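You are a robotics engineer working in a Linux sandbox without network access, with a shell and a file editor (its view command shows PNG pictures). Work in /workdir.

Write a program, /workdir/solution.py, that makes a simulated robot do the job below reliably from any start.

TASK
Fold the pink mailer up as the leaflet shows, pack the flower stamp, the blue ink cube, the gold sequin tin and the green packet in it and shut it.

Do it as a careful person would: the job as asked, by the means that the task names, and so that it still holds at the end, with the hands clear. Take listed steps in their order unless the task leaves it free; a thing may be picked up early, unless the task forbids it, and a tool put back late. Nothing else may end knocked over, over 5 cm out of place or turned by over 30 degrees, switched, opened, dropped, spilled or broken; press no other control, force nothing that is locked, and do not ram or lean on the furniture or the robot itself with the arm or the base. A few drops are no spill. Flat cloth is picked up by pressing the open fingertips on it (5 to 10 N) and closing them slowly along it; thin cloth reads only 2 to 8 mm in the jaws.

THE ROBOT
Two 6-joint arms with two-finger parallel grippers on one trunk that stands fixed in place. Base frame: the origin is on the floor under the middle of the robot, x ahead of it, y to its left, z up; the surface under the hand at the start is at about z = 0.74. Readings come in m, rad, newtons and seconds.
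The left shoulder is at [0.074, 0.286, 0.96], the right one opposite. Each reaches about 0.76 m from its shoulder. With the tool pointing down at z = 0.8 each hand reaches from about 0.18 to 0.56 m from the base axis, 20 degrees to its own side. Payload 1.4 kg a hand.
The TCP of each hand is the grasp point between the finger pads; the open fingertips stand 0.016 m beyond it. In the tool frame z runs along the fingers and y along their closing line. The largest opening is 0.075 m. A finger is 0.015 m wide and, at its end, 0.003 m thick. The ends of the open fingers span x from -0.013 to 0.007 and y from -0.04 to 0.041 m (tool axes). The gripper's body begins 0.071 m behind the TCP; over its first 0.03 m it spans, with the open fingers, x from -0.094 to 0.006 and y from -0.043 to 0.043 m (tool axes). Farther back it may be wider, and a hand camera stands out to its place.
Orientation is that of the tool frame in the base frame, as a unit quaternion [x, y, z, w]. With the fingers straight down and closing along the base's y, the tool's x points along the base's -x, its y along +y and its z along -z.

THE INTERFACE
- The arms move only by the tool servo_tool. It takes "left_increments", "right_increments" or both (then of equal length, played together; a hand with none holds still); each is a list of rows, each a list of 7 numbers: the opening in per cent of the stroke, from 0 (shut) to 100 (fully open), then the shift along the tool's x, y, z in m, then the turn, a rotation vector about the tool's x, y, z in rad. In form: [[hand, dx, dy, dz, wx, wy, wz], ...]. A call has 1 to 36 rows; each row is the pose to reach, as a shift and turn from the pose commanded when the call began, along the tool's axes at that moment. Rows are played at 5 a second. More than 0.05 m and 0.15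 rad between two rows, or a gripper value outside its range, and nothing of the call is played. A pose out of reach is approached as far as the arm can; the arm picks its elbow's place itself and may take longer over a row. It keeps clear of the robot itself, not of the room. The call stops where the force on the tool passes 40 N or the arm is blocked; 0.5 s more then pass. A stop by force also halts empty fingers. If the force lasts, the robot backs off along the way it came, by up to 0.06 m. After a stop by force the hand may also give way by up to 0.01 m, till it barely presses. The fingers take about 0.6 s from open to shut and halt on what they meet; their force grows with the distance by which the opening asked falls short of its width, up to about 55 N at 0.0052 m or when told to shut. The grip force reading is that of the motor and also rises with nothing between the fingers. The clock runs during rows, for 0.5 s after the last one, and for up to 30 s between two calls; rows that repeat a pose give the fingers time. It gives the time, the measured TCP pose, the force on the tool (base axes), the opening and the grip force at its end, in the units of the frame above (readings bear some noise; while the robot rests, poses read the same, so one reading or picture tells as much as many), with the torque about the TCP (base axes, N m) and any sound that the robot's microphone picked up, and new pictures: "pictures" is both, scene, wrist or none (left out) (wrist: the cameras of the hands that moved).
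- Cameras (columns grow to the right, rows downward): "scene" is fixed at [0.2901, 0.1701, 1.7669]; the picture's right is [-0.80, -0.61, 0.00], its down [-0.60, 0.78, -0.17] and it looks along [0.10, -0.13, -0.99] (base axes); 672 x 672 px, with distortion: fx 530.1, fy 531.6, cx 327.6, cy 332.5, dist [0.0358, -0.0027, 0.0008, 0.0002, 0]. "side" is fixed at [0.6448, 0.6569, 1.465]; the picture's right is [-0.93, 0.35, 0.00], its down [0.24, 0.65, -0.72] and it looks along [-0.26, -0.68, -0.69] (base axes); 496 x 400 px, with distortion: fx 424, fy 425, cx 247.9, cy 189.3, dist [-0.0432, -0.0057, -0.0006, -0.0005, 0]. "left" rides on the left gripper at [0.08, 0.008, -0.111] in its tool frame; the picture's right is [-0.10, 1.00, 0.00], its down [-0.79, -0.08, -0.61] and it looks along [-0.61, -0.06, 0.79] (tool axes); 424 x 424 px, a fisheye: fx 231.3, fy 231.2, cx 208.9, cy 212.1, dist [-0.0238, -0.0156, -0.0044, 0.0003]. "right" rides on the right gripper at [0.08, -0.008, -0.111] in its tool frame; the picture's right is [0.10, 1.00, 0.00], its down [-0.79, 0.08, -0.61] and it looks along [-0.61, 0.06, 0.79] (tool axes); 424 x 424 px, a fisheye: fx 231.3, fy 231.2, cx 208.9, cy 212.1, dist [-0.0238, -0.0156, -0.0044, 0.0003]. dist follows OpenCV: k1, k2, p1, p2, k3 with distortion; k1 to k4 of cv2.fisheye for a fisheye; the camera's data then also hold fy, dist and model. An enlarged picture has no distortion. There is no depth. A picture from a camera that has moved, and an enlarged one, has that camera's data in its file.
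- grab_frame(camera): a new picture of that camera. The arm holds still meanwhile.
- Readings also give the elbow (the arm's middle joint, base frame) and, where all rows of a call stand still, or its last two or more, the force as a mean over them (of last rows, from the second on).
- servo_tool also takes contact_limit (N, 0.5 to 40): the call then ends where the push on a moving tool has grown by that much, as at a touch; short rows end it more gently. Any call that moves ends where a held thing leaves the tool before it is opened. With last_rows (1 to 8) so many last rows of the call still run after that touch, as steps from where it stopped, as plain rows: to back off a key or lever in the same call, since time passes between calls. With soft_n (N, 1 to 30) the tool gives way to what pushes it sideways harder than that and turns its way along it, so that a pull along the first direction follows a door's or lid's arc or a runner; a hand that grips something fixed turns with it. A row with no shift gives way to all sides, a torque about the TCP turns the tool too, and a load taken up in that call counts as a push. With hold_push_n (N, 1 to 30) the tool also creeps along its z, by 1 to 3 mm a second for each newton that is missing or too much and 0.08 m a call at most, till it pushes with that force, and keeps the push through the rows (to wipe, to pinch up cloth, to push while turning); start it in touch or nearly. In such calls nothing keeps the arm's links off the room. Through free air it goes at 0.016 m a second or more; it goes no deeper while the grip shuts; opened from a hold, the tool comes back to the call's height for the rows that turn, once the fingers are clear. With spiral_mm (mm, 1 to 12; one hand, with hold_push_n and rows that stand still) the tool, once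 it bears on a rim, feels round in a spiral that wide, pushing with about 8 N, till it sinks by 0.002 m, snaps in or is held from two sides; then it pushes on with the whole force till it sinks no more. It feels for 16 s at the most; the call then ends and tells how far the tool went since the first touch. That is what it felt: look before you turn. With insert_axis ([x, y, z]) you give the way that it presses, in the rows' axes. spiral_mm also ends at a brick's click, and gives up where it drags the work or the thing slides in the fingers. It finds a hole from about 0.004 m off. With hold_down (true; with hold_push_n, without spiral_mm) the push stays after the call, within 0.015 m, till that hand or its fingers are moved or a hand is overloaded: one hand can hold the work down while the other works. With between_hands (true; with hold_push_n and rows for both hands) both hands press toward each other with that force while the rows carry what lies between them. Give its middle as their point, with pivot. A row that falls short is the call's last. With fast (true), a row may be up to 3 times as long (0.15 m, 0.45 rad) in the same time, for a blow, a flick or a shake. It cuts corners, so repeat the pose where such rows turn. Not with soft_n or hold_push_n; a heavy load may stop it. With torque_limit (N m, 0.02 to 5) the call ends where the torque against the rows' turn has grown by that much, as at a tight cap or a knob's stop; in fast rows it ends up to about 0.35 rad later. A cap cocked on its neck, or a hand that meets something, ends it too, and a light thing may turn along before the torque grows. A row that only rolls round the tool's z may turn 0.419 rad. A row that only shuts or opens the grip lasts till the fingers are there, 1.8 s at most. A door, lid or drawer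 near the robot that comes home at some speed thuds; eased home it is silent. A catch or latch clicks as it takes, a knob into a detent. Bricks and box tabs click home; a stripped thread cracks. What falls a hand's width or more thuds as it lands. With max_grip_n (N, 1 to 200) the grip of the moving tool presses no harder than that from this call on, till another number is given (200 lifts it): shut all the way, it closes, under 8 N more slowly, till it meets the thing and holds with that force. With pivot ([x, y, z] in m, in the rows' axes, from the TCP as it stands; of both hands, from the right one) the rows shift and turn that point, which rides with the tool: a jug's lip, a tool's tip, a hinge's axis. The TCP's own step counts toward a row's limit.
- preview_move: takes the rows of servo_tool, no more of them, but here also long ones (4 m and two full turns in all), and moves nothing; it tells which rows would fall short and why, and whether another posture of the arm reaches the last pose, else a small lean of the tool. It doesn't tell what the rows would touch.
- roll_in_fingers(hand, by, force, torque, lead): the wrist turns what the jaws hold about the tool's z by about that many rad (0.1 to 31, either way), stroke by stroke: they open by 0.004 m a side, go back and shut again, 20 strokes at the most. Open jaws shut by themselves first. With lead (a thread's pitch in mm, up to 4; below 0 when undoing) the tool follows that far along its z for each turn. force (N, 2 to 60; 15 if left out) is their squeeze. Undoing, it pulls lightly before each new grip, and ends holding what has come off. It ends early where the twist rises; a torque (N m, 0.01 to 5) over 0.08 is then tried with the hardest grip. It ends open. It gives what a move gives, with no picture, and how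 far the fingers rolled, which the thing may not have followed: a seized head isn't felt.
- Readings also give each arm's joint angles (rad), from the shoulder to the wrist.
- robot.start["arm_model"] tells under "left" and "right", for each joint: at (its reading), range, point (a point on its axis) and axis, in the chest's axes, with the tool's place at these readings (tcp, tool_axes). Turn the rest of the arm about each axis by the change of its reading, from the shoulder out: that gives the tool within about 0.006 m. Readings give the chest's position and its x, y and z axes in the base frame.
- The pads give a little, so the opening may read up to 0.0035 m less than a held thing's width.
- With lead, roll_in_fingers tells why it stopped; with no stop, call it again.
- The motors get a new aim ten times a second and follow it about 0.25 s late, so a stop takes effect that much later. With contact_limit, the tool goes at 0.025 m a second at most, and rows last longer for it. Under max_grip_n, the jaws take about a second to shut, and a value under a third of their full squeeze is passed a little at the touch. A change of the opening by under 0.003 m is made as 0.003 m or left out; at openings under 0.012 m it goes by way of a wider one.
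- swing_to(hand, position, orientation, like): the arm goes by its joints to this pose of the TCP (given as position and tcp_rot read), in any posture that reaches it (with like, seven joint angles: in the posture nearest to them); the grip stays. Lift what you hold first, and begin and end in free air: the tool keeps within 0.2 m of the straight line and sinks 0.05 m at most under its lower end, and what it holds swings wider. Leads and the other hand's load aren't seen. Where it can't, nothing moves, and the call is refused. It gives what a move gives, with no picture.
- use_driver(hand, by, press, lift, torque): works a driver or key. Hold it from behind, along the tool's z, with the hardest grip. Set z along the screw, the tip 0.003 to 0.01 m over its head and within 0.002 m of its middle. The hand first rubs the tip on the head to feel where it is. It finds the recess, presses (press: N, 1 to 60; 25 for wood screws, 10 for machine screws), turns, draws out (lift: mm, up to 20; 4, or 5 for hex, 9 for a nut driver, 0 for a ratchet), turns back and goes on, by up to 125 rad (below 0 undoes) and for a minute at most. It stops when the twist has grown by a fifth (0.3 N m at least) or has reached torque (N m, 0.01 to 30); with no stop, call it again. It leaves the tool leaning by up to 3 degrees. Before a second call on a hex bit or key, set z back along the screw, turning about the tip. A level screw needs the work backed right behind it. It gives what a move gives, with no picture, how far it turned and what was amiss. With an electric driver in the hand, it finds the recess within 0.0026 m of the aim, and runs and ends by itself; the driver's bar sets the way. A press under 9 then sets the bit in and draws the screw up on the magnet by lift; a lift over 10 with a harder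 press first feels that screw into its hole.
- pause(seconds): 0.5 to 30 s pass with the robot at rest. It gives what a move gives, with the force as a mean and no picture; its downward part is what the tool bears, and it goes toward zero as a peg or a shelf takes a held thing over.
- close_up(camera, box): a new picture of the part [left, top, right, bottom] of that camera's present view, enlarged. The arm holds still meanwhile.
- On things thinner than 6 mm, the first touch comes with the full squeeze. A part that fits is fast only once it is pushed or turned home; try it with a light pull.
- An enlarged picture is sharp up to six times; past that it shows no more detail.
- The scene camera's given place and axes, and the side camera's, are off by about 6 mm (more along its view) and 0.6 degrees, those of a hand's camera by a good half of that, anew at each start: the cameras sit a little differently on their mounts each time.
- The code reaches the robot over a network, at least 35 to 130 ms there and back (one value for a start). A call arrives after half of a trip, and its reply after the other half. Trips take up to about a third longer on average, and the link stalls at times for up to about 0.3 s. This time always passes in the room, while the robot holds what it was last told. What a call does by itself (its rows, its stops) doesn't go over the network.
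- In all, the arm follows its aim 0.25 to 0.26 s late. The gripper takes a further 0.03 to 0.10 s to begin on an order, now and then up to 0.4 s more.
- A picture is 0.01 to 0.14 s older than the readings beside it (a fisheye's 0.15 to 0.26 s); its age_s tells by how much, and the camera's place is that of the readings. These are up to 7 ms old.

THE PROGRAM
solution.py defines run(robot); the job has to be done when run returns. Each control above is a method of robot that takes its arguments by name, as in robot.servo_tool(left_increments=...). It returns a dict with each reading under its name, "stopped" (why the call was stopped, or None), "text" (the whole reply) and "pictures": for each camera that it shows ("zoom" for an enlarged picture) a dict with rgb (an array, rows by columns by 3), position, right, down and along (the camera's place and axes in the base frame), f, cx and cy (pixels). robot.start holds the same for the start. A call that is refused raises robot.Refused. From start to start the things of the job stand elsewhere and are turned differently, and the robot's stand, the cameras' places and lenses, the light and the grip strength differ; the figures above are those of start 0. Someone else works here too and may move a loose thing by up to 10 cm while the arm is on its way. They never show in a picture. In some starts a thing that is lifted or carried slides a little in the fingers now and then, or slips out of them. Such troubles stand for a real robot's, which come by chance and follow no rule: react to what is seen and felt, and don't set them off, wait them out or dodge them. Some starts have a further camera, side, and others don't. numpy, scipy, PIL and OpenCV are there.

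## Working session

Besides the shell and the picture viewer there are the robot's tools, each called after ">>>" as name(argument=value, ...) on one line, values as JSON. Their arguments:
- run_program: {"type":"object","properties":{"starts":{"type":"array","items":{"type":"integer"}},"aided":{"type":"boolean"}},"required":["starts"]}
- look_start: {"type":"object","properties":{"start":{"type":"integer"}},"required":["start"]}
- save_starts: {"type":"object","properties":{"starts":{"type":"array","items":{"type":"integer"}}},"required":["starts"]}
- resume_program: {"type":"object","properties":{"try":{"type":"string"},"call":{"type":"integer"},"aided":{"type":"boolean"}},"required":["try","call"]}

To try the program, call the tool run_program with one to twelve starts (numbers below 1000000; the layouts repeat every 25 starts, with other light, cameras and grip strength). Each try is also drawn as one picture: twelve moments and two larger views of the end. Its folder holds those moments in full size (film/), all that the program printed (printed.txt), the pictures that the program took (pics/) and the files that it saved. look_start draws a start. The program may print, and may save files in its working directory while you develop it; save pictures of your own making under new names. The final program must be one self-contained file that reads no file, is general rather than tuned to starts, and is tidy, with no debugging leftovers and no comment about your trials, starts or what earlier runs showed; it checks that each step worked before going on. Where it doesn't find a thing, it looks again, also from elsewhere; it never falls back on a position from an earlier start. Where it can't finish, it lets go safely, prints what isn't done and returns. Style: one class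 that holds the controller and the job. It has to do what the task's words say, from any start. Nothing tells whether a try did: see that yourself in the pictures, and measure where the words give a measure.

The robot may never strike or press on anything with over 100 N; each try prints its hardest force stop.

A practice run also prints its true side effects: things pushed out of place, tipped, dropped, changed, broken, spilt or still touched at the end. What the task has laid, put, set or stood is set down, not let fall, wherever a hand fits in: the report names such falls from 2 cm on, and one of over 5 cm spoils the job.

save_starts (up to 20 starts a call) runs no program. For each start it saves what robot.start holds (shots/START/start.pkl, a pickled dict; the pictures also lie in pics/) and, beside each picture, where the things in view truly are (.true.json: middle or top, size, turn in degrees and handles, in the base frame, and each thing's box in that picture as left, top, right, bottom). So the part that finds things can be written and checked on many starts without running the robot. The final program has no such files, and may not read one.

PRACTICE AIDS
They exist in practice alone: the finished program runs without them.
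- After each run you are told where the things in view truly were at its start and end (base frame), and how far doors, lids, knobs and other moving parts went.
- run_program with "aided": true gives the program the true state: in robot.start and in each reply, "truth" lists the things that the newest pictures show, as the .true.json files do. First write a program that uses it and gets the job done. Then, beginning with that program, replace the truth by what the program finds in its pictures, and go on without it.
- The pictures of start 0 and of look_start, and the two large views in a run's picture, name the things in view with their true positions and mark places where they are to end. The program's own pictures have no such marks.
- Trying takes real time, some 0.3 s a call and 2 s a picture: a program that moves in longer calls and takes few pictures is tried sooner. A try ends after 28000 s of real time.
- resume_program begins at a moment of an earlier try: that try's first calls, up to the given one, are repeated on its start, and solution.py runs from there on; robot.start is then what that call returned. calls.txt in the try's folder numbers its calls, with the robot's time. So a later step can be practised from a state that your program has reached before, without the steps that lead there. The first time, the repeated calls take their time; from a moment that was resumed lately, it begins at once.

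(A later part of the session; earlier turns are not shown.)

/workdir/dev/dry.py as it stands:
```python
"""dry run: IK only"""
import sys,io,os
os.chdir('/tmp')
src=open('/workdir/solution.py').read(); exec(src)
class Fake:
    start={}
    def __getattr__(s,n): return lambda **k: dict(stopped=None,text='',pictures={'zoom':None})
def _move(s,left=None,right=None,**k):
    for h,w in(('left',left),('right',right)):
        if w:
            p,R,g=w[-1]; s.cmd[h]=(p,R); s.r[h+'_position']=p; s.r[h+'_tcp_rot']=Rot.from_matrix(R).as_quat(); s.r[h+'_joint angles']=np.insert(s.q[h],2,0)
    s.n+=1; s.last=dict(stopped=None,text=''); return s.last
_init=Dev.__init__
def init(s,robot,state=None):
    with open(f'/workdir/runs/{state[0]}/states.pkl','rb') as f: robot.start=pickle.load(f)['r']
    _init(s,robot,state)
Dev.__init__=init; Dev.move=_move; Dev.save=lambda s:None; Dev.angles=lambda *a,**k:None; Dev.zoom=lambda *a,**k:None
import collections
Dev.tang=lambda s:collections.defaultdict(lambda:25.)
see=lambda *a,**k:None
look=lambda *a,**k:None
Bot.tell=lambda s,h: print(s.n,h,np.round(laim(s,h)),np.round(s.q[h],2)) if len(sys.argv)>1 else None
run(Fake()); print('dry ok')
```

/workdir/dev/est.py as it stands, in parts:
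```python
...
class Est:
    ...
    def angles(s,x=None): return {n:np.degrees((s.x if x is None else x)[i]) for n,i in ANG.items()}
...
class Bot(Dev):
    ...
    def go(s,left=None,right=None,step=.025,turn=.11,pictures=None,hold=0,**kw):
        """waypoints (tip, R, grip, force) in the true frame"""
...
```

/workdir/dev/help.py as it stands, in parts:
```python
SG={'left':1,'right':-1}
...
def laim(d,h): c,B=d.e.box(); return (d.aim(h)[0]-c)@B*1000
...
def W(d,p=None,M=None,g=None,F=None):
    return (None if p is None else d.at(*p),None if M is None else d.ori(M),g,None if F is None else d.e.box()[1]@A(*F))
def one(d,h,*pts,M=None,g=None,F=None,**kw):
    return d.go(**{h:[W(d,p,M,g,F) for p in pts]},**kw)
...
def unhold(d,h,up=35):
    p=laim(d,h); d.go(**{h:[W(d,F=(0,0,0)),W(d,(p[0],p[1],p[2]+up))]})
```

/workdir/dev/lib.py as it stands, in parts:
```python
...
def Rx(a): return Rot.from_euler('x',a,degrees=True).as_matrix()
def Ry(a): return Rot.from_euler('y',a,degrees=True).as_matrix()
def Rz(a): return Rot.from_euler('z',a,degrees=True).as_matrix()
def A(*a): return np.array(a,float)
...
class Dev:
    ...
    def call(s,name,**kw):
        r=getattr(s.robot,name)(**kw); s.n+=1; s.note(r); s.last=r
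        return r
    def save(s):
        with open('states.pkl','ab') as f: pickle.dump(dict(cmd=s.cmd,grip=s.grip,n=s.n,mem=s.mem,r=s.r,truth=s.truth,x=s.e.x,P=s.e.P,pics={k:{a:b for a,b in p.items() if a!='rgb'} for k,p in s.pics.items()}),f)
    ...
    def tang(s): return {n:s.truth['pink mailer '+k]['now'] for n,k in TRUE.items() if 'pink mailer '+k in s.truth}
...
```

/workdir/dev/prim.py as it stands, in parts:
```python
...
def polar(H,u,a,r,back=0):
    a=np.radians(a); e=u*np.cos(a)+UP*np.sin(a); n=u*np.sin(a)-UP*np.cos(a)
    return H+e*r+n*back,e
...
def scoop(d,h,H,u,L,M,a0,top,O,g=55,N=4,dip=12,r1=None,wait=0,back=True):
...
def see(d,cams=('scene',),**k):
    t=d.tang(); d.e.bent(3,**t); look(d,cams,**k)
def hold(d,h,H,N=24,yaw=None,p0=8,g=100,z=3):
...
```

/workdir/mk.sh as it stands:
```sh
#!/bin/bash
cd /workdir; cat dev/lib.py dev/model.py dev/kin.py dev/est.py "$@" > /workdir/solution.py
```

View /workdir/v/a.png

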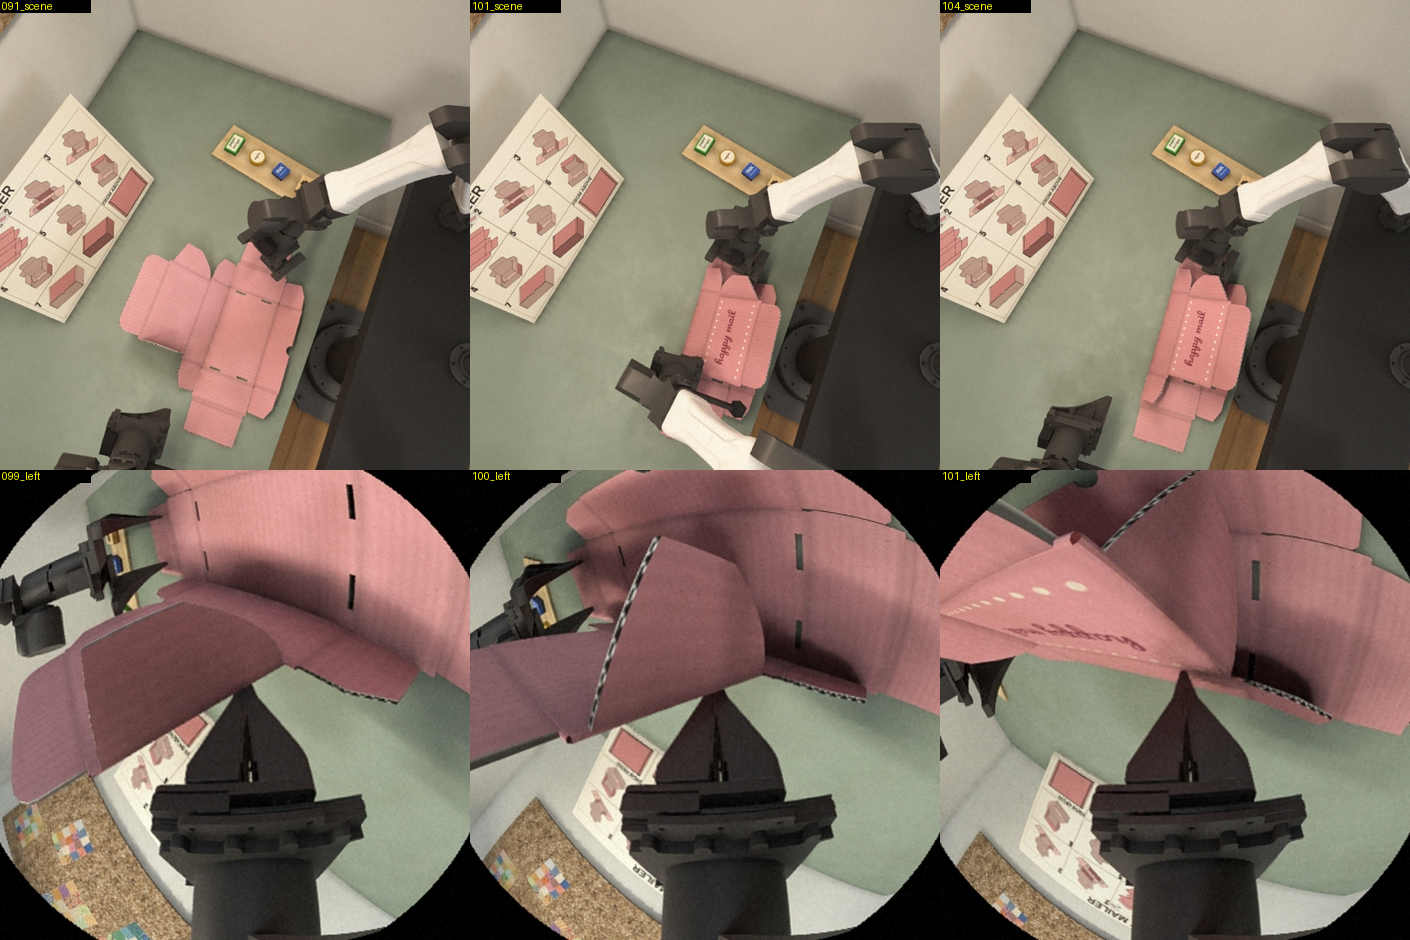

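```bash
cd /workdir; cat >> dev/prim.py <<'E'
def mir(h,M): S=np.diag([1,SG[h],1]); return S@M@S
def mp(h,p): return A(p[0],SG[h]*p[1],p[2])
def front_ear(d,h,O,gap=9,wait=2):
    M=mir(h,Rx(-28)@Rz(-90)); d.off[h]=A(0,0,.016); z=36
    def w(a,g=75,r=40): a=np.radians(a); return W(d,mp(h,(-61.5+r*np.sin(a)-g/2,94.8+r*np.cos(a),z)),M,g/.75)
    d.go(**{h:[W(d,mp(h,(-115,190,100)),M,60),w(-35,45,48)]}); 
    d.go(**{h:[w(a,g) for a,g in((-15,45),(0,45),(20,45),(40,50),(60,55),(80,60),(100,60),(120,55),(140,45))]},step=.012,pictures='wrist'); d.angles(O)
    d.go(**{h:[W(d,mp(h,(-63.5+g/2,58,z)),M,g/.75) for g in(28,20,14,gap)]},hold=2,pictures='wrist'); d.angles(O)
    d.call('pause',seconds=wait)
    d.go(**{h:[W(d,mp(h,(-63.5+20,58,z)),M,60),W(d,mp(h,(-43,90,z+60)))]},pictures='both'); d.angles(O)
def back_ear(d,h,O,top=150,lean=38,r=42,wait=2):
    d.off[h]=A(0,0,.010)
    def w(a,g,r=r,z=40): return W(d,mp(h,A(61.5,94.8,z)+Rz(a)@A(0,r,0)),mir(h,Rz(a-90)@Ry(-lean)),g)
    d.go(**{h:[w(0,60,r+60,110)]}); d.go(**{h:[w(0,60)]},pictures='wrist'); d.go(**{h:[w(0,7)]},hold=3); d.angles(O)
    for lo,hi in((0,90),(90,top)):
        d.go(**{h:[w(a,7) for a in np.linspace(lo,hi,9)[1:]]},pictures='both' if hi==top else 'wrist',turn=.13); d.angles(O)
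    d.call('pause',seconds=wait)
    d.go(**{h:[w(a,7) for a in np.linspace(top,85,6)[1:]]+[w(85,25),w(85,25),w(80,25,r+40,95)]},pictures='both',turn=.13); d.angles(O)
E
cat > dev/e26.py <<'E'
def run(robot):
    d=Bot(robot,('041_start12',65)); O='front back lid wingL wingR fearL bearL'; h='left'
    hold(d,'right',(0,-212),yaw=90,p0=30,N=27)
    d.off[h]=A(0,0,.016); a0=d.tang()['back']-18
    Mf=lambda a:Rx(np.interp(a,(90,160),(-50,-22)))@Ry(-5)
    def w(a): return W(d,polar(A(61.5,np.interp(a,(60,95),(66,50)),1.5),X,a,np.interp(a,(50,110,155),(120,100,56)),3)[0],Mf(a))
    P=polar(A(61.5,66,1.5),X,a0,120)[0]
    one(d,h,P+A(0,70,10),M=Mf(0)); one(d,h,P,step=.012)
    for lo,hi in((a0,90),(90,140),(140,168)):
        d.go(left=[w(a) for a in np.linspace(lo,hi,7)[1:]],step=.015,pictures='wrist'); d.angles(O)
    d.call('pause',seconds=2)
    d.go(left=[w(a) for a in np.linspace(168,70,10)[1:]],step=.02); one(d,h,(100,200,120),(-60,200,120),pictures='both'); d.angles(O)
    see(d,('left','right','scene'))
    one(d,h,(-110,100,90),M=Ry(-18)@Rz(-90))
    scoop(d,h,A(-61.5,25,1.5),-X,62.8,Ry(-18)@Rz(-90),d.tang()['front'],165,O,N=2,wait=2)
    d.save()
E
./mk.sh dev/help.py dev/prim.py dev/e26.py; python3 dev/dry.py | tail -22
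```

```text
   posture right 0Traceback (most recent call last):
  File "/workdir/dev/dry.py", line 23, in <module>
    run(Fake()); print('dry ok')
    ~~~^^^^^^^^
  File "<string>", line 535, in run
  File "<string>", line 408, in one
  File "<string>", line 357, in go
RuntimeError: left unreachable [0.5703 0.2678 0.7661] 0.014369005930129868 [-0.1912  1.5289  0.36    1.3053  0.7502 -0.0657]
```

>>> resume_program(try="041_start12", call=65, aided=true)

```text
start 12: the program ran to its end; ended at 186 s after 17 calls; force stops 0; side effects: swap box right inner is still touched; picture: runs/042_start12/film.png
truly, at the start (base frame, m): pink mailer middle [0.445, 0.045, 0.741], turned -89.0 degrees; flower stamp middle [0.395, -0.292, 0.757], turned -95.0 degrees; pink mailer inside top [0.449, 0.045, 0.743], turned -89.0 degrees; blue ink cube middle [0.467, -0.305, 0.757], turned -109.0 degrees; gold sequin tin middle [0.54, -0.319, 0.757], turned -101.0 degrees; green packet middle [0.611, -0.332, 0.757], turned -97.0 degrees; pink mailer front wall middle [0.353, 0.043, 0.741], turned to 0.0 degrees (shut 90.0, open 0.0); pink mailer right front ear middle [0.357, -0.08, 0.741], turned to -0.0 degrees (shut 90.0, open 0.0); pink mailer left front ear middle [0.351, 0.165, 0.741], turned to -0.0 degrees (shut 90.0, open 0.0); pink mailer right outer wall middle [0.449, -0.085, 0.741], turned to 0.0 degrees (shut 90.0, open 0.0); pink mailer left outer wall middle [0.442, 0.175, 0.741], turned to 0.0 degrees (shut 90.0, open 0.0); swap goods board middle [0.503, -0.312, 0.744], turned -101.0 degrees; pink mailer right inner wall middle [0.45, -0.154, 0.741], turned to 0.0 degrees (shut 90.0, open 0.0); pink mailer right wall top middle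 [0.449, -0.12, 0.741], turned to 0.0 degrees (shut 90.0, open 0.0); pink mailer left wall top middle [0.441, 0.21, 0.741], turned to 0.0 degrees (shut 90.0, open 0.0); pink mailer left inner wall middle [0.441, 0.244, 0.741], turned to 0.0 degrees (shut 90.0, open 0.0)
truly, at the end (base frame, m): pink mailer middle [0.425, 0.123, 0.742], turned -92.0 degrees; pink mailer inside top [0.429, 0.122, 0.743], turned -92.0 degrees; blue ink cube middle [0.467, -0.305, 0.757], turned -109.0 degrees; gold sequin tin middle [0.54, -0.319, 0.757], turned -101.0 degrees; green packet middle [0.611, -0.332, 0.757], turned -97.0 degrees; pink mailer right inner wall middle [0.419, -0.076, 0.741], turned to 0.3 degrees (shut 90.0, open 0.0); pink mailer right wall top middle [0.42, -0.042, 0.741], turned to -0.3 degrees (shut 90.0, open 0.0); pink mailer front wall middle [0.341, 0.125, 0.763], turned to 42.8 degrees (shut 90.0, open 0.0); pink mailer right outer wall middle [0.421, -0.007, 0.742], turned to -0.0 degrees (shut 90.0, open 0.0); pink mailer right back ear middle [0.494, -0.001, 0.77], turned to -12.0 degrees (shut 90.0, open 0.0); pink mailer right front ear middle [0.338, 0.003, 0.762], turned to 0.1 degrees (shut 90.0, open 0.0); pink mailer left front ear middle [0.345, 0.248, 0.762], turned to 0.0 degrees (shut 90.0, open 0.0); pink mailer right lid wing middle [0.502, 0.01, 0.864], turned to 0.6 degrees (shut 90.0, open 0.0); pink mailer left lid wing middle [0.485, 0.208, 0.867], turned to 90.5 degrees (shut 90.0, open 0.0); pink mailer left outer wall middle [0.429, 0.253, 0.742], turned to 0.5 degrees (shut 90.0, open 0.0); pink mailer back wall middle [0.492, 0.121, 0.773], turned to 80.5 degrees (shut 90.0, open 0.0)
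truly, parts that move: pink mailer front wall turns from 90 (shut) to 0 (open) degrees: 0 at the start, 0 to 77.4 on the way, 42.8 at the end; pink mailer right front ear turns from 90 (shut) to 0 (open) degrees: -0 at the start, -0 to 0.1 on the way, 0.1 at the end; pink mailer left front ear turns from 90 (shut) to 0 (open) degrees: -0 at the start, -0 to -0 on the way, 0 at the end; pink mailer right outer wall turns from 90 (shut) to 0 (open) degrees: 0 at the start, 0 to 2.1 on the way, -0 at the end; pink mailer left outer wall turns from 90 (shut) to 0 (open) degrees: 0 at the start, 0 to 1.5 on the way, 0.5 at the end; pink mailer right inner wall turns from 90 (shut) to 0 (open) degrees: 0 at the start, 0 to 0.3 on the way, 0.3 at the end; pink mailer right wall top turns from 90 (shut) to 0 (open) degrees: 0 at the start, -0.3 to 0.1 on the way, -0.3 at the end; pink mailer left wall top turns from 90 (shut) to 0 (open) degrees: 0 at the start, 0 to 0 on the way, 0 at the end
   posture right 0
#66 t=146.0 r tip=[   1.4 -212.6    9.4] err=[ 1.4 -0.6 -1.6] rot=0.4 F=[-0.6  0.4  0.5] gap=75.0
#67 t=147.6 r tip=[  -2.5 -212.8    0.2] err=[-2.4 -0.8 -2.8] rot=0.2 F=[ 1.6 -1.7 17.4] gap=74.5
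#68 t=148.6 r tip=[  -5.4 -214.5   -1.9] err=[-5.4 -2.5 -4.9] rot=0.9 F=[-2.  -2.1 25.1] gap=74.5
#69 t=150.4 l tip=[171.1 137.   54.8] err=[-0.1  1.  -5.3] rot=0.7 F=[-2.4  0.2  0.3] gap=0.0
#70 t=152.2 l tip=[170.3  64.6  46.2] err=[-0.9 -1.4 -3.9] rot=0.3 F=[-0.4 -0.3 -0.7] gap=0.0
#71 t=155.1 l tip=[ 68.5  53.7 104.5] err=[ 4.   1.4 -3.7] rot=1.2 F=[ 2.7  0.8 -0.7] gap=0.0
   ang: front=28.9* back=90.6 lid=4.4 fearL=0.0* bearL=0.2 wingL=90.5 wingR=0.6* | [0.4, 0.12, 0.745] 4.0 2
#72 t=157.7 l tip=[18.9 45.1 50.6] err=[ 9.6 -4.9  1.4] rot=2.3 F=[3.2 1.3 3. ] gap=0.0
   ang: front=28.9* back=135.8 lid=3.5 fearL=0.0* bearL=-1.0 wingL=90.5 wingR=0.6* | [0.4, 0.12, 0.741] 4.0 0
#73 t=159.5 l tip=[12.4 34.6 32.6] err=[  5.1 -15.4  16.5] rot=6.0 F=[ 0.7  7.4 28. ] gap=0.0
   ang: front=29.0 back=144.3 lid=2.1 fearL=0.0* bearL=-13.2 wingL=90.5 wingR=0.6* | [0.4, 0.12, 0.741] 4.0 0
#75 t=165.4 l tip=[102.7  63.1 103. ] err=[-0.4  1.7 -4. ] rot=0.3 F=[-2.9 -0.   0.5] gap=0.0
#76 t=168.6 l tip=[-60.2 198.5 119.6] err=[-0.2 -1.5 -0.4] rot=0.3 F=[ 1.6 -0.2 -0. ] gap=0.0
   ang: front=29.0* back=82.1* lid=1.4* fearL=0.0 bearL=-12.0* wingL=90.5 wingR=0.6* | [0.399, 0.12, 0.742] 4.0 0
   look [(455, 388), (456, 182), (479, 310)] [0.399  0.1198 0.74  ] 4.18
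#77 t=173.0 l tip=[-110.9   99.7   87.2] err=[-0.9 -0.3 -2.8] rot=0.3 F=[-0.4 -0.4  0.8] gap=0.0
#78 t=174.8 l tip=[-129.8   24.3   17.9] err=[-0.6 -0.6 -0.8] rot=0.3 F=[-0.8 -0.   0.9] gap=40.9
#79 t=176.0 l tip=[-114.2   25.3   16.4] err=[-1.   0.3 -2.3] rot=0.4 F=[-0.2 -0.3  1. ] gap=40.9
#80 t=180.8 l tip=[-34.4  32.2  13.1] err=[-16.9   7.2  -4.8] rot=3.7 F=[-5.7  0.7  0. ] gap=41.2
   ang: front=77.3 back=80.6 lid=1.4* fearL=0.0 bearL=-12.0* wingL=90.5 wingR=0.6* | [0.425, 0.123, 0.742] -2.0 0
#82 t=186.3 l tip=[-96.4  24.2  78.5] err=[-0.2 -0.8 -4. ] rot=0.3 F=[-0.1 -0.2 -0.5] gap=40.9
   ang: front=42.8 back=80.5 lid=1.4* fearL=0.0 bearL=-12.0* wingL=90.5 wingR=0.6 | [0.425, 0.123, 0.742] -2.0 0
```

```bash
cd /workdir; cat > dev/e27.py <<'E'
def run(robot):
    d=Bot(robot,('041_start12',63)); O='front back lid wingL wingR fearL bearL'; h='left'
    p=laim(d,h); unhold(d,'right',50)
    d.go(left=[W(d,p+A(-35,0,45)),W(d,(-60,100,130),Rx(-25)@Ry(-18)@Rz(-90),55)],right=[W(d,(20,-65,60),Rz(90)@Ry(-35),60)],pictures='both')
    see(d,('left','right','scene'))
    hold(d,'right',(32,-60),yaw=90,p0=35,N=27,g=60)
    scoop(d,h,A(-61.5,65,1.5),-X,62.8,Rx(-25)@Ry(-18)@Rz(-90),d.tang()['front'],138,O,N=2,wait=3,r1=52)
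    unhold(d,'right',90)
    d.go(left=[W(d,(-60,190,130)),W(d,(90,190,150),Rx(-30)@Ry(-10),0)],right=[W(d,(0,-205,60),Rz(90)@Ry(-30),100)],pictures='both'); d.angles(O)
    see(d,('left','right','scene'))
    hold(d,'right',(0,-212),yaw=90,p0=30,N=27)
    d.off[h]=A(0,0,.016); a0=d.tang()['back']-18
    Mf=lambda a:Rx(np.interp(a,(90,140),(-50,-25)))@Ry(-5)
    def w(a): return W(d,polar(A(61.5,np.interp(a,(60,95),(66,50)),1.5),X,a,np.interp(a,(50,110,140),(120,100,85)),3)[0],Mf(a))
    P=polar(A(61.5,66,1.5),X,a0,120)[0]
    one(d,h,P+A(0,70,10),M=Mf(0)); one(d,h,P,step=.012)
    for lo,hi in((a0,90),(90,140)):
        d.go(left=[w(a) for a in np.linspace(lo,hi,7)[1:]],step=.015,pictures='wrist'); d.angles(O)
    d.call('pause',seconds=3)
    d.go(left=[w(a) for a in np.linspace(140,70,8)[1:]],step=.02); one(d,h,(100,220,120),pictures='both'); d.angles(O)
    see(d,('left','right','scene'))
    back_ear(d,h,O)
    front_ear(d,h,O)
    d.save()
E
./mk.sh dev/help.py dev/prim.py dev/e27.py; sed -i 's/lambda:25\./lambda:40./' dev/dry.py; python3 dev/dry.py v| tail -14
```

```text
88 left [-2. 50. 58.] [0.16 0.49 1.98 0.46 1.22 0.32]
90 left [103.  61. 107.] [-0.05  0.81  1.42  0.75  0.76  0.16]
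91 left [100. 220. 120.] [-0.4   1.02  0.97  1.39  0.78 -0.36]
92 left [ 62. 197. 110.] [-0.23  0.57  1.61  1.07  0.97 -1.73]
93 left [ 61. 137.  40.] [-0.07  0.65  1.79  0.69  0.96 -1.54]
94 left [ 61. 137.  40.] [-0.07  0.65  1.79  0.69  0.96 -1.54]
95 left [19. 95. 40.] [ 0.34  0.31  2.45 -0.26  1.87  0.36]
96 left [41. 58. 40.] [0.52 0.68 1.74 0.75 2.29 1.69]
98 left [-19. 109.  95.] [ 0.3  -0.04  2.56 -0.05  1.74  0.19]
99 left [-112.  134.   36.] [ 0.06  0.09  2.58  0.39  1.14 -1.39]
100 left [-58.  64.  36.] [ 0.29  0.29  2.34  0.32  1.17 -1.13]
101 left [-59.  58.  36.] [ 0.31  0.29  2.33  0.31  1.17 -1.11]
103 left [-43.  90.  96.] [ 0.19  0.16  2.19  0.65  1.15 -1.25]
dry ok
```

>>> resume_program(try="041_start12", call=63, aided=true)

```text
start 12: the program ran to its end; ended at 226 s after 35 calls; force stops 0; side effects: swap box right inner is still touched; picture: runs/043_start12/film.png
truly, at the start (base frame, m): pink mailer middle [0.445, 0.045, 0.741], turned -89.0 degrees; flower stamp middle [0.395, -0.292, 0.757], turned -95.0 degrees; pink mailer inside top [0.449, 0.045, 0.743], turned -89.0 degrees; blue ink cube middle [0.467, -0.305, 0.757], turned -109.0 degrees; gold sequin tin middle [0.54, -0.319, 0.757], turned -101.0 degrees; green packet middle [0.611, -0.332, 0.757], turned -97.0 degrees; pink mailer front wall middle [0.353, 0.043, 0.741], turned to 0.0 degrees (shut 90.0, open 0.0); pink mailer right front ear middle [0.357, -0.08, 0.741], turned to -0.0 degrees (shut 90.0, open 0.0); pink mailer left front ear middle [0.351, 0.165, 0.741], turned to -0.0 degrees (shut 90.0, open 0.0); pink mailer right outer wall middle [0.449, -0.085, 0.741], turned to 0.0 degrees (shut 90.0, open 0.0); pink mailer left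 outer wall middle [0.442, 0.175, 0.741], turned to 0.0 degrees (shut 90.0, open 0.0); swap goods board middle [0.503, -0.312, 0.744], turned -101.0 degrees; pink mailer right inner wall middle [0.45, -0.154, 0.741], turned to 0.0 degrees (shut 90.0, open 0.0); pink mailer right wall top middle [0.449, -0.12, 0.741], turned to 0.0 degrees (shut 90.0, open 0.0); pink mailer left wall top middle [0.441, 0.21, 0.741], turned to 0.0 degrees (shut 90.0, open 0.0); pink mailer left inner wall middle [0.441, 0.244, 0.741], turned to 0.0 degrees (shut 90.0, open 0.0)
truly, at the end (base frame, m): pink mailer middle [0.451, 0.084, 0.742], turned -98.0 degrees; flower stamp middle [0.395, -0.292, 0.757], turned -95.0 degrees; pink mailer inside top [0.455, 0.083, 0.743], turned -98.0 degrees; blue ink cube middle [0.467, -0.305, 0.757], turned -109.0 degrees; gold sequin tin middle [0.54, -0.319, 0.757], turned -101.0 degrees; green packet middle [0.611, -0.332, 0.757], turned -97.0 degrees; pink mailer right inner wall middle [0.424, -0.114, 0.741], turned to 0.3 degrees (shut 90.0, open 0.0); pink mailer right wall top middle [0.429, -0.08, 0.741], turned to 0.5 degrees (shut 90.0, open 0.0); pink mailer right outer wall middle [0.434, -0.045, 0.742], turned to -1.1 degrees (shut 90.0, open 0.0); pink mailer left front ear middle [0.393, 0.215, 0.768], turned to -0.6 degrees (shut 90.0, open 0.0); pink mailer right front ear middle [0.36, -0.027, 0.769], turned to 0.2 degrees (shut 90.0, open 0.0); pink mailer right back ear middle [0.509, -0.048, 0.77], turned to -1.2 degrees (shut 90.0, open 0.0); pink mailer front wall middle [0.376, 0.094, 0.77], turned to 62.0 degrees (shut 90.0, open 0.0); pink mailer left outer wall middle [0.469, 0.212, 0.742], turned to 0.4 degrees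 (shut 90.0, open 0.0); pink mailer left wall top middle [0.474, 0.247, 0.742], turned to 0.7 degrees (shut 90.0, open 0.0); pink mailer right lid wing middle [0.55, -0.041, 0.854], turned to 0.6 degrees (shut 90.0, open 0.0)
truly, parts that move: pink mailer front wall turns from 90 (shut) to 0 (open) degrees: 0 at the start, 0 to 117.9 on the way, 62 at the end; pink mailer right front ear turns from 90 (shut) to 0 (open) degrees: -0 at the start, -0 to 0.2 on the way, 0.2 at the end; pink mailer left front ear turns from 90 (shut) to 0 (open) degrees: -0 at the start, -4.7 to 0.2 on the way, -0.6 at the end; pink mailer right outer wall turns from 90 (shut) to 0 (open) degrees: 0 at the start, -12.4 to 2 on the way, -1.1 at the end; pink mailer left outer wall turns from 90 (shut) to 0 (open) degrees: 0 at the start, 0 to 2.1 on the way, 0.4 at the end; pink mailer right inner wall turns from 90 (shut) to 0 (open) degrees: 0 at the start, 0 to 5.3 on the way, 0.3 at the end; pink mailer right wall top turns from 90 (shut) to 0 (open) degrees: 0 at the start, -0.3 to 4.2 on the way, 0.5 at the end; pink mailer left wall top turns from 90 (shut) to 0 (open) degrees: 0 at the start, 0 to 1.3 on the way, 0.7 at the end
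arL=0.0* bearL=0.1 wingL=90.5 wingR=0.6* | [0.401, 0.12, 0.746] 4.0 2
#83 t=183.8 l tip=[ 7.9 47.3 59.5] err=[ 9.6 -2.7  1. ] rot=2.1 F=[ 0.8 -0.3  1.9] gap=0.0
   ang: front=66.2 back=135.8 lid=4.5 fearL=0.0 bearL=-1.0 wingL=90.5 wingR=0.6* | [0.401, 0.12, 0.742] 4.0 0
#85 t=189.5 l tip=[102.8  60.8 102.7] err=[-0.3 -0.6 -4.3] rot=0.4 F=[-1.4 -0.8 -0.6] gap=0.0
#86 t=191.5 l tip=[100.4 219.8 117.5] err=[ 0.4 -0.2 -2.5] rot=0.6 F=[-2.  -1.5 -0.4] gap=0.0
   ang: front=66.1* back=78.2* lid=1.6* fearL=0.0* bearL=-1.3 wingL=90.5 wingR=0.6 | [0.401, 0.12, 0.742] 4.0 0
   look [(380, 352), (418, 188), (429, 292)] [0.401  0.1204 0.74  ] 3.88
#87 t=195.8 l tip=[ 60.9 195.6 106.4] err=[-0.6 -1.2 -3.6] rot=0.4 F=[ 0.2 -0.2 -0.5] gap=45.4
#88 t=197.2 l tip=[ 63.5 136.1  38.7] err=[ 2.  -0.7 -1.3] rot=0.2 F=[0.2 1.2 0.5] gap=45.4
#89 t=198.8 l tip=[ 68.1 135.5  39.6] err=[ 6.6 -1.3 -0.4] rot=1.1 F=[0.4 0.7 3. ] gap=5.3
   ang: front=66.1* back=78.2* lid=1.6* fearL=0.0* bearL=-3.0 wingL=90.5 wingR=0.6* | [0.401, 0.12, 0.742] 4.0 0
#90 t=202.6 l tip=[21.4 97.5 38.5] err=[ 1.9  2.7 -1.5] rot=0.5 F=[-1.   0.9  0.2] gap=5.0
   ang: front=66.1* back=82.7 lid=1.6* fearL=0.0 bearL=84.7 wingL=128.7 wingR=0.6* | [0.401, 0.12, 0.742] 4.0 0
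#91 t=206.9 l tip=[39.  60.8 38.9] err=[-1.5  2.3 -1.1] rot=3.4 F=[-0.1 -2.6  0.2] gap=5.9
   ang: front=65.9 back=77.7 lid=-12.7 fearL=0.0* bearL=142.7 wingL=148.8 wingR=0.6* | [0.398, 0.121, 0.747] 5.0 3
STOPPED stopped in row 5 (left hand): the held thing left the tool; the commanded pose is now the measured one
RESYNC []
#93 t=211.6 l tip=[25.  76.9 37.4] err=[0.1 0.4 0.1] rot=0.1 F=[-0.5  0.1  0.1] gap=5.0
   ang: front=65.9 back=78.2 lid=-12.7* fearL=0.2 bearL=116.4 wingL=135.2 wingR=0.6* | [0.398, 0.122, 0.743] 5.0 1
#94 t=216.8 l tip=[-122.8  140.8   34. ] err=[-11.2   6.7  -2. ] rot=2.4 F=[-1.7  4.1  4. ] gap=44.8
#95 t=220.5 l tip=[-60.3  90.5  31.6] err=[-2.  26.4 -4.4] rot=7.7 F=[1.2 9.7 3.4] gap=44.5
   ang: front=49.2 back=78.2* lid=-12.7* fearL=-0.6 bearL=116.4* wingL=135.2* wingR=0.6 | [0.45, 0.095, 0.742] -8.0 0
#96 t=222.2 l tip=[-63.6  81.3  31.1] err=[-4.6 23.3 -4.9] rot=6.6 F=[0.1 8.1 1.9] gap=8.1
   ang: front=48.5 back=78.2* lid=-12.7* fearL=-0.6 bearL=79.7 wingL=135.2* wingR=0.6* | [0.437, 0.09, 0.742] -4.0 0
#98 t=226.2 l tip=[-44.   89.4  94.6] err=[-1.  -0.6 -1.3] rot=0.3 F=[ 0.1  0.4 -1.1] gap=45.1
   ang: front=62.0 back=78.2* lid=-12.7* fearL=-0.6 bearL=79.7* wingL=135.2* wingR=0.6 | [0.451, 0.084, 0.742] -8.0 0
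```

```bash
cd /workdir; head -22 runs/043*/printed.txt | cut -c1-140; ls runs/043*/pics/*.png | tr '\n' ' ' | sed 's/runs[^ ]*pics.//g'
```

```text
#64 t=141.6 r tip=[-21.  -46.4  51.5] err=[ 1.  -1.4 -1.5] rot=0.4 F=[-0.2 -0.3 -0.8] gap=75.0
#65 t=145.6 l tip=[-58.9  99.5 126.5] err=[ 1.1 -0.5 -3.5] rot=0.3 F=[ 1.5 -0.4  0.9] gap=40.9
#65 t=145.6 r tip=[ 20.1 -64.9  58.3] err=[ 0.1  0.1 -1.7] rot=0.5 F=[-0.5 -0.5  0. ] gap=44.8
   look [(427, 324), (342, 189), (487, 274)] [0.4    0.1195 0.74  ] 3.64
   posture right 0
#66 t=147.1 r tip=[ 31.7 -58.9  10.2] err=[-0.3  1.1 -0.8] rot=0.5 F=[-0.3 -0.3  1.1] gap=44.8
#67 t=148.7 r tip=[ 29.1 -60.   -0.6] err=[-2.9 -0.  -3.6] rot=0.5 F=[ 1.1 -1.5 14.1] gap=44.8
#68 t=149.6 r tip=[ 25.2 -63.   -4. ] err=[-6.7 -3.  -7. ] rot=0.9 F=[-0.1 -0.4 20.9] gap=44.8
#69 t=150.4 r tip=[ 23.6 -63.6  -7.7] err=[ -8.4  -3.6 -10.7] rot=1.5 F=[ 1.5 -0.4 26.5] gap=44.8
#70 t=152.2 l tip=[-129.9   65.    15.7] err=[-1.   0.  -2.9] rot=0.3 F=[-0.2 -0.4  1.6] gap=40.9
#71 t=153.4 l tip=[-113.4   64.3   14.7] err=[-0.5 -0.7 -3.8] rot=0.4 F=[-0.5  0.1  0.1] gap=40.9
#72 t=157.4 l tip=[-44.1  64.9  31.6] err=[-18.7  -0.1  -7.6] rot=4.5 F=[-5.   0.9  3.3] gap=40.9
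   ang: front=117.9 back=41.9 lid=-0.1* fearL=0.0 bearL=0.2 wingL=90.5* wingR=0.6* | [0.4, 0.12, 0.741] 4.0 0
#74 t=163.9 l tip=[-113.6   64.    68.3] err=[-0.4 -1.  -2.9] rot=0.1 F=[ 0.4 -0.3 -0.7] gap=40.9
   ang: front=66.3 back=41.9 lid=-0.1* fearL=0.0 bearL=0.2* wingL=90.5* wingR=0.6 | [0.401, 0.12, 0.741] 4.0 0
#75 t=166.3 r tip=[ 30.9 -58.4  89.7] err=[-1.   1.7 -3.3] rot=0.2 F=[ 1.1  0.8 -0.8] gap=44.8
#76 t=171.2 l tip=[ 89.8 189.  146.3] err=[-0.2 -1.  -3.7] rot=0.2 F=[ 2.4 -0.1 -0. ] gap=0.0
#76 t=171.2 r tip=[   0.4 -208.2   55.1] err=[ 0.4 -3.2 -4.9] rot=0.3 F=[ 0.1 -0.  -0.7] gap=75.0
   ang: front=66.3* back=41.9* lid=-0.1* fearL=0.0* bearL=0.2 wingL=90.5 wingR=0.6 | [0.401, 0.12, 0.742] 4.0 0
   look [(382, 335), (424, 268), (485, 348)] [0.4009 0.12   0.74  ] 3.91
   posture right 0
#77 t=172.7 r tip=[   0.2 -214.4    7.7] err=[ 0.2 -2.4 -3.3] rot=0.3 F=[-0.8 -1.2  0.1] gap=75.0
093_left.png 093_right.png 093_scene.png 101_left.png 103_left.png 106_left.png 106_right.png 106_scene.png 112_left.png 114_left.png 117_left.png 117_scene.png 119_left.png 121_left.png 123_left.png 123_scene.png 125_left.png 125_scene.png 127_left.png 128_left.png 131_left.png 131_scene.png 
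```

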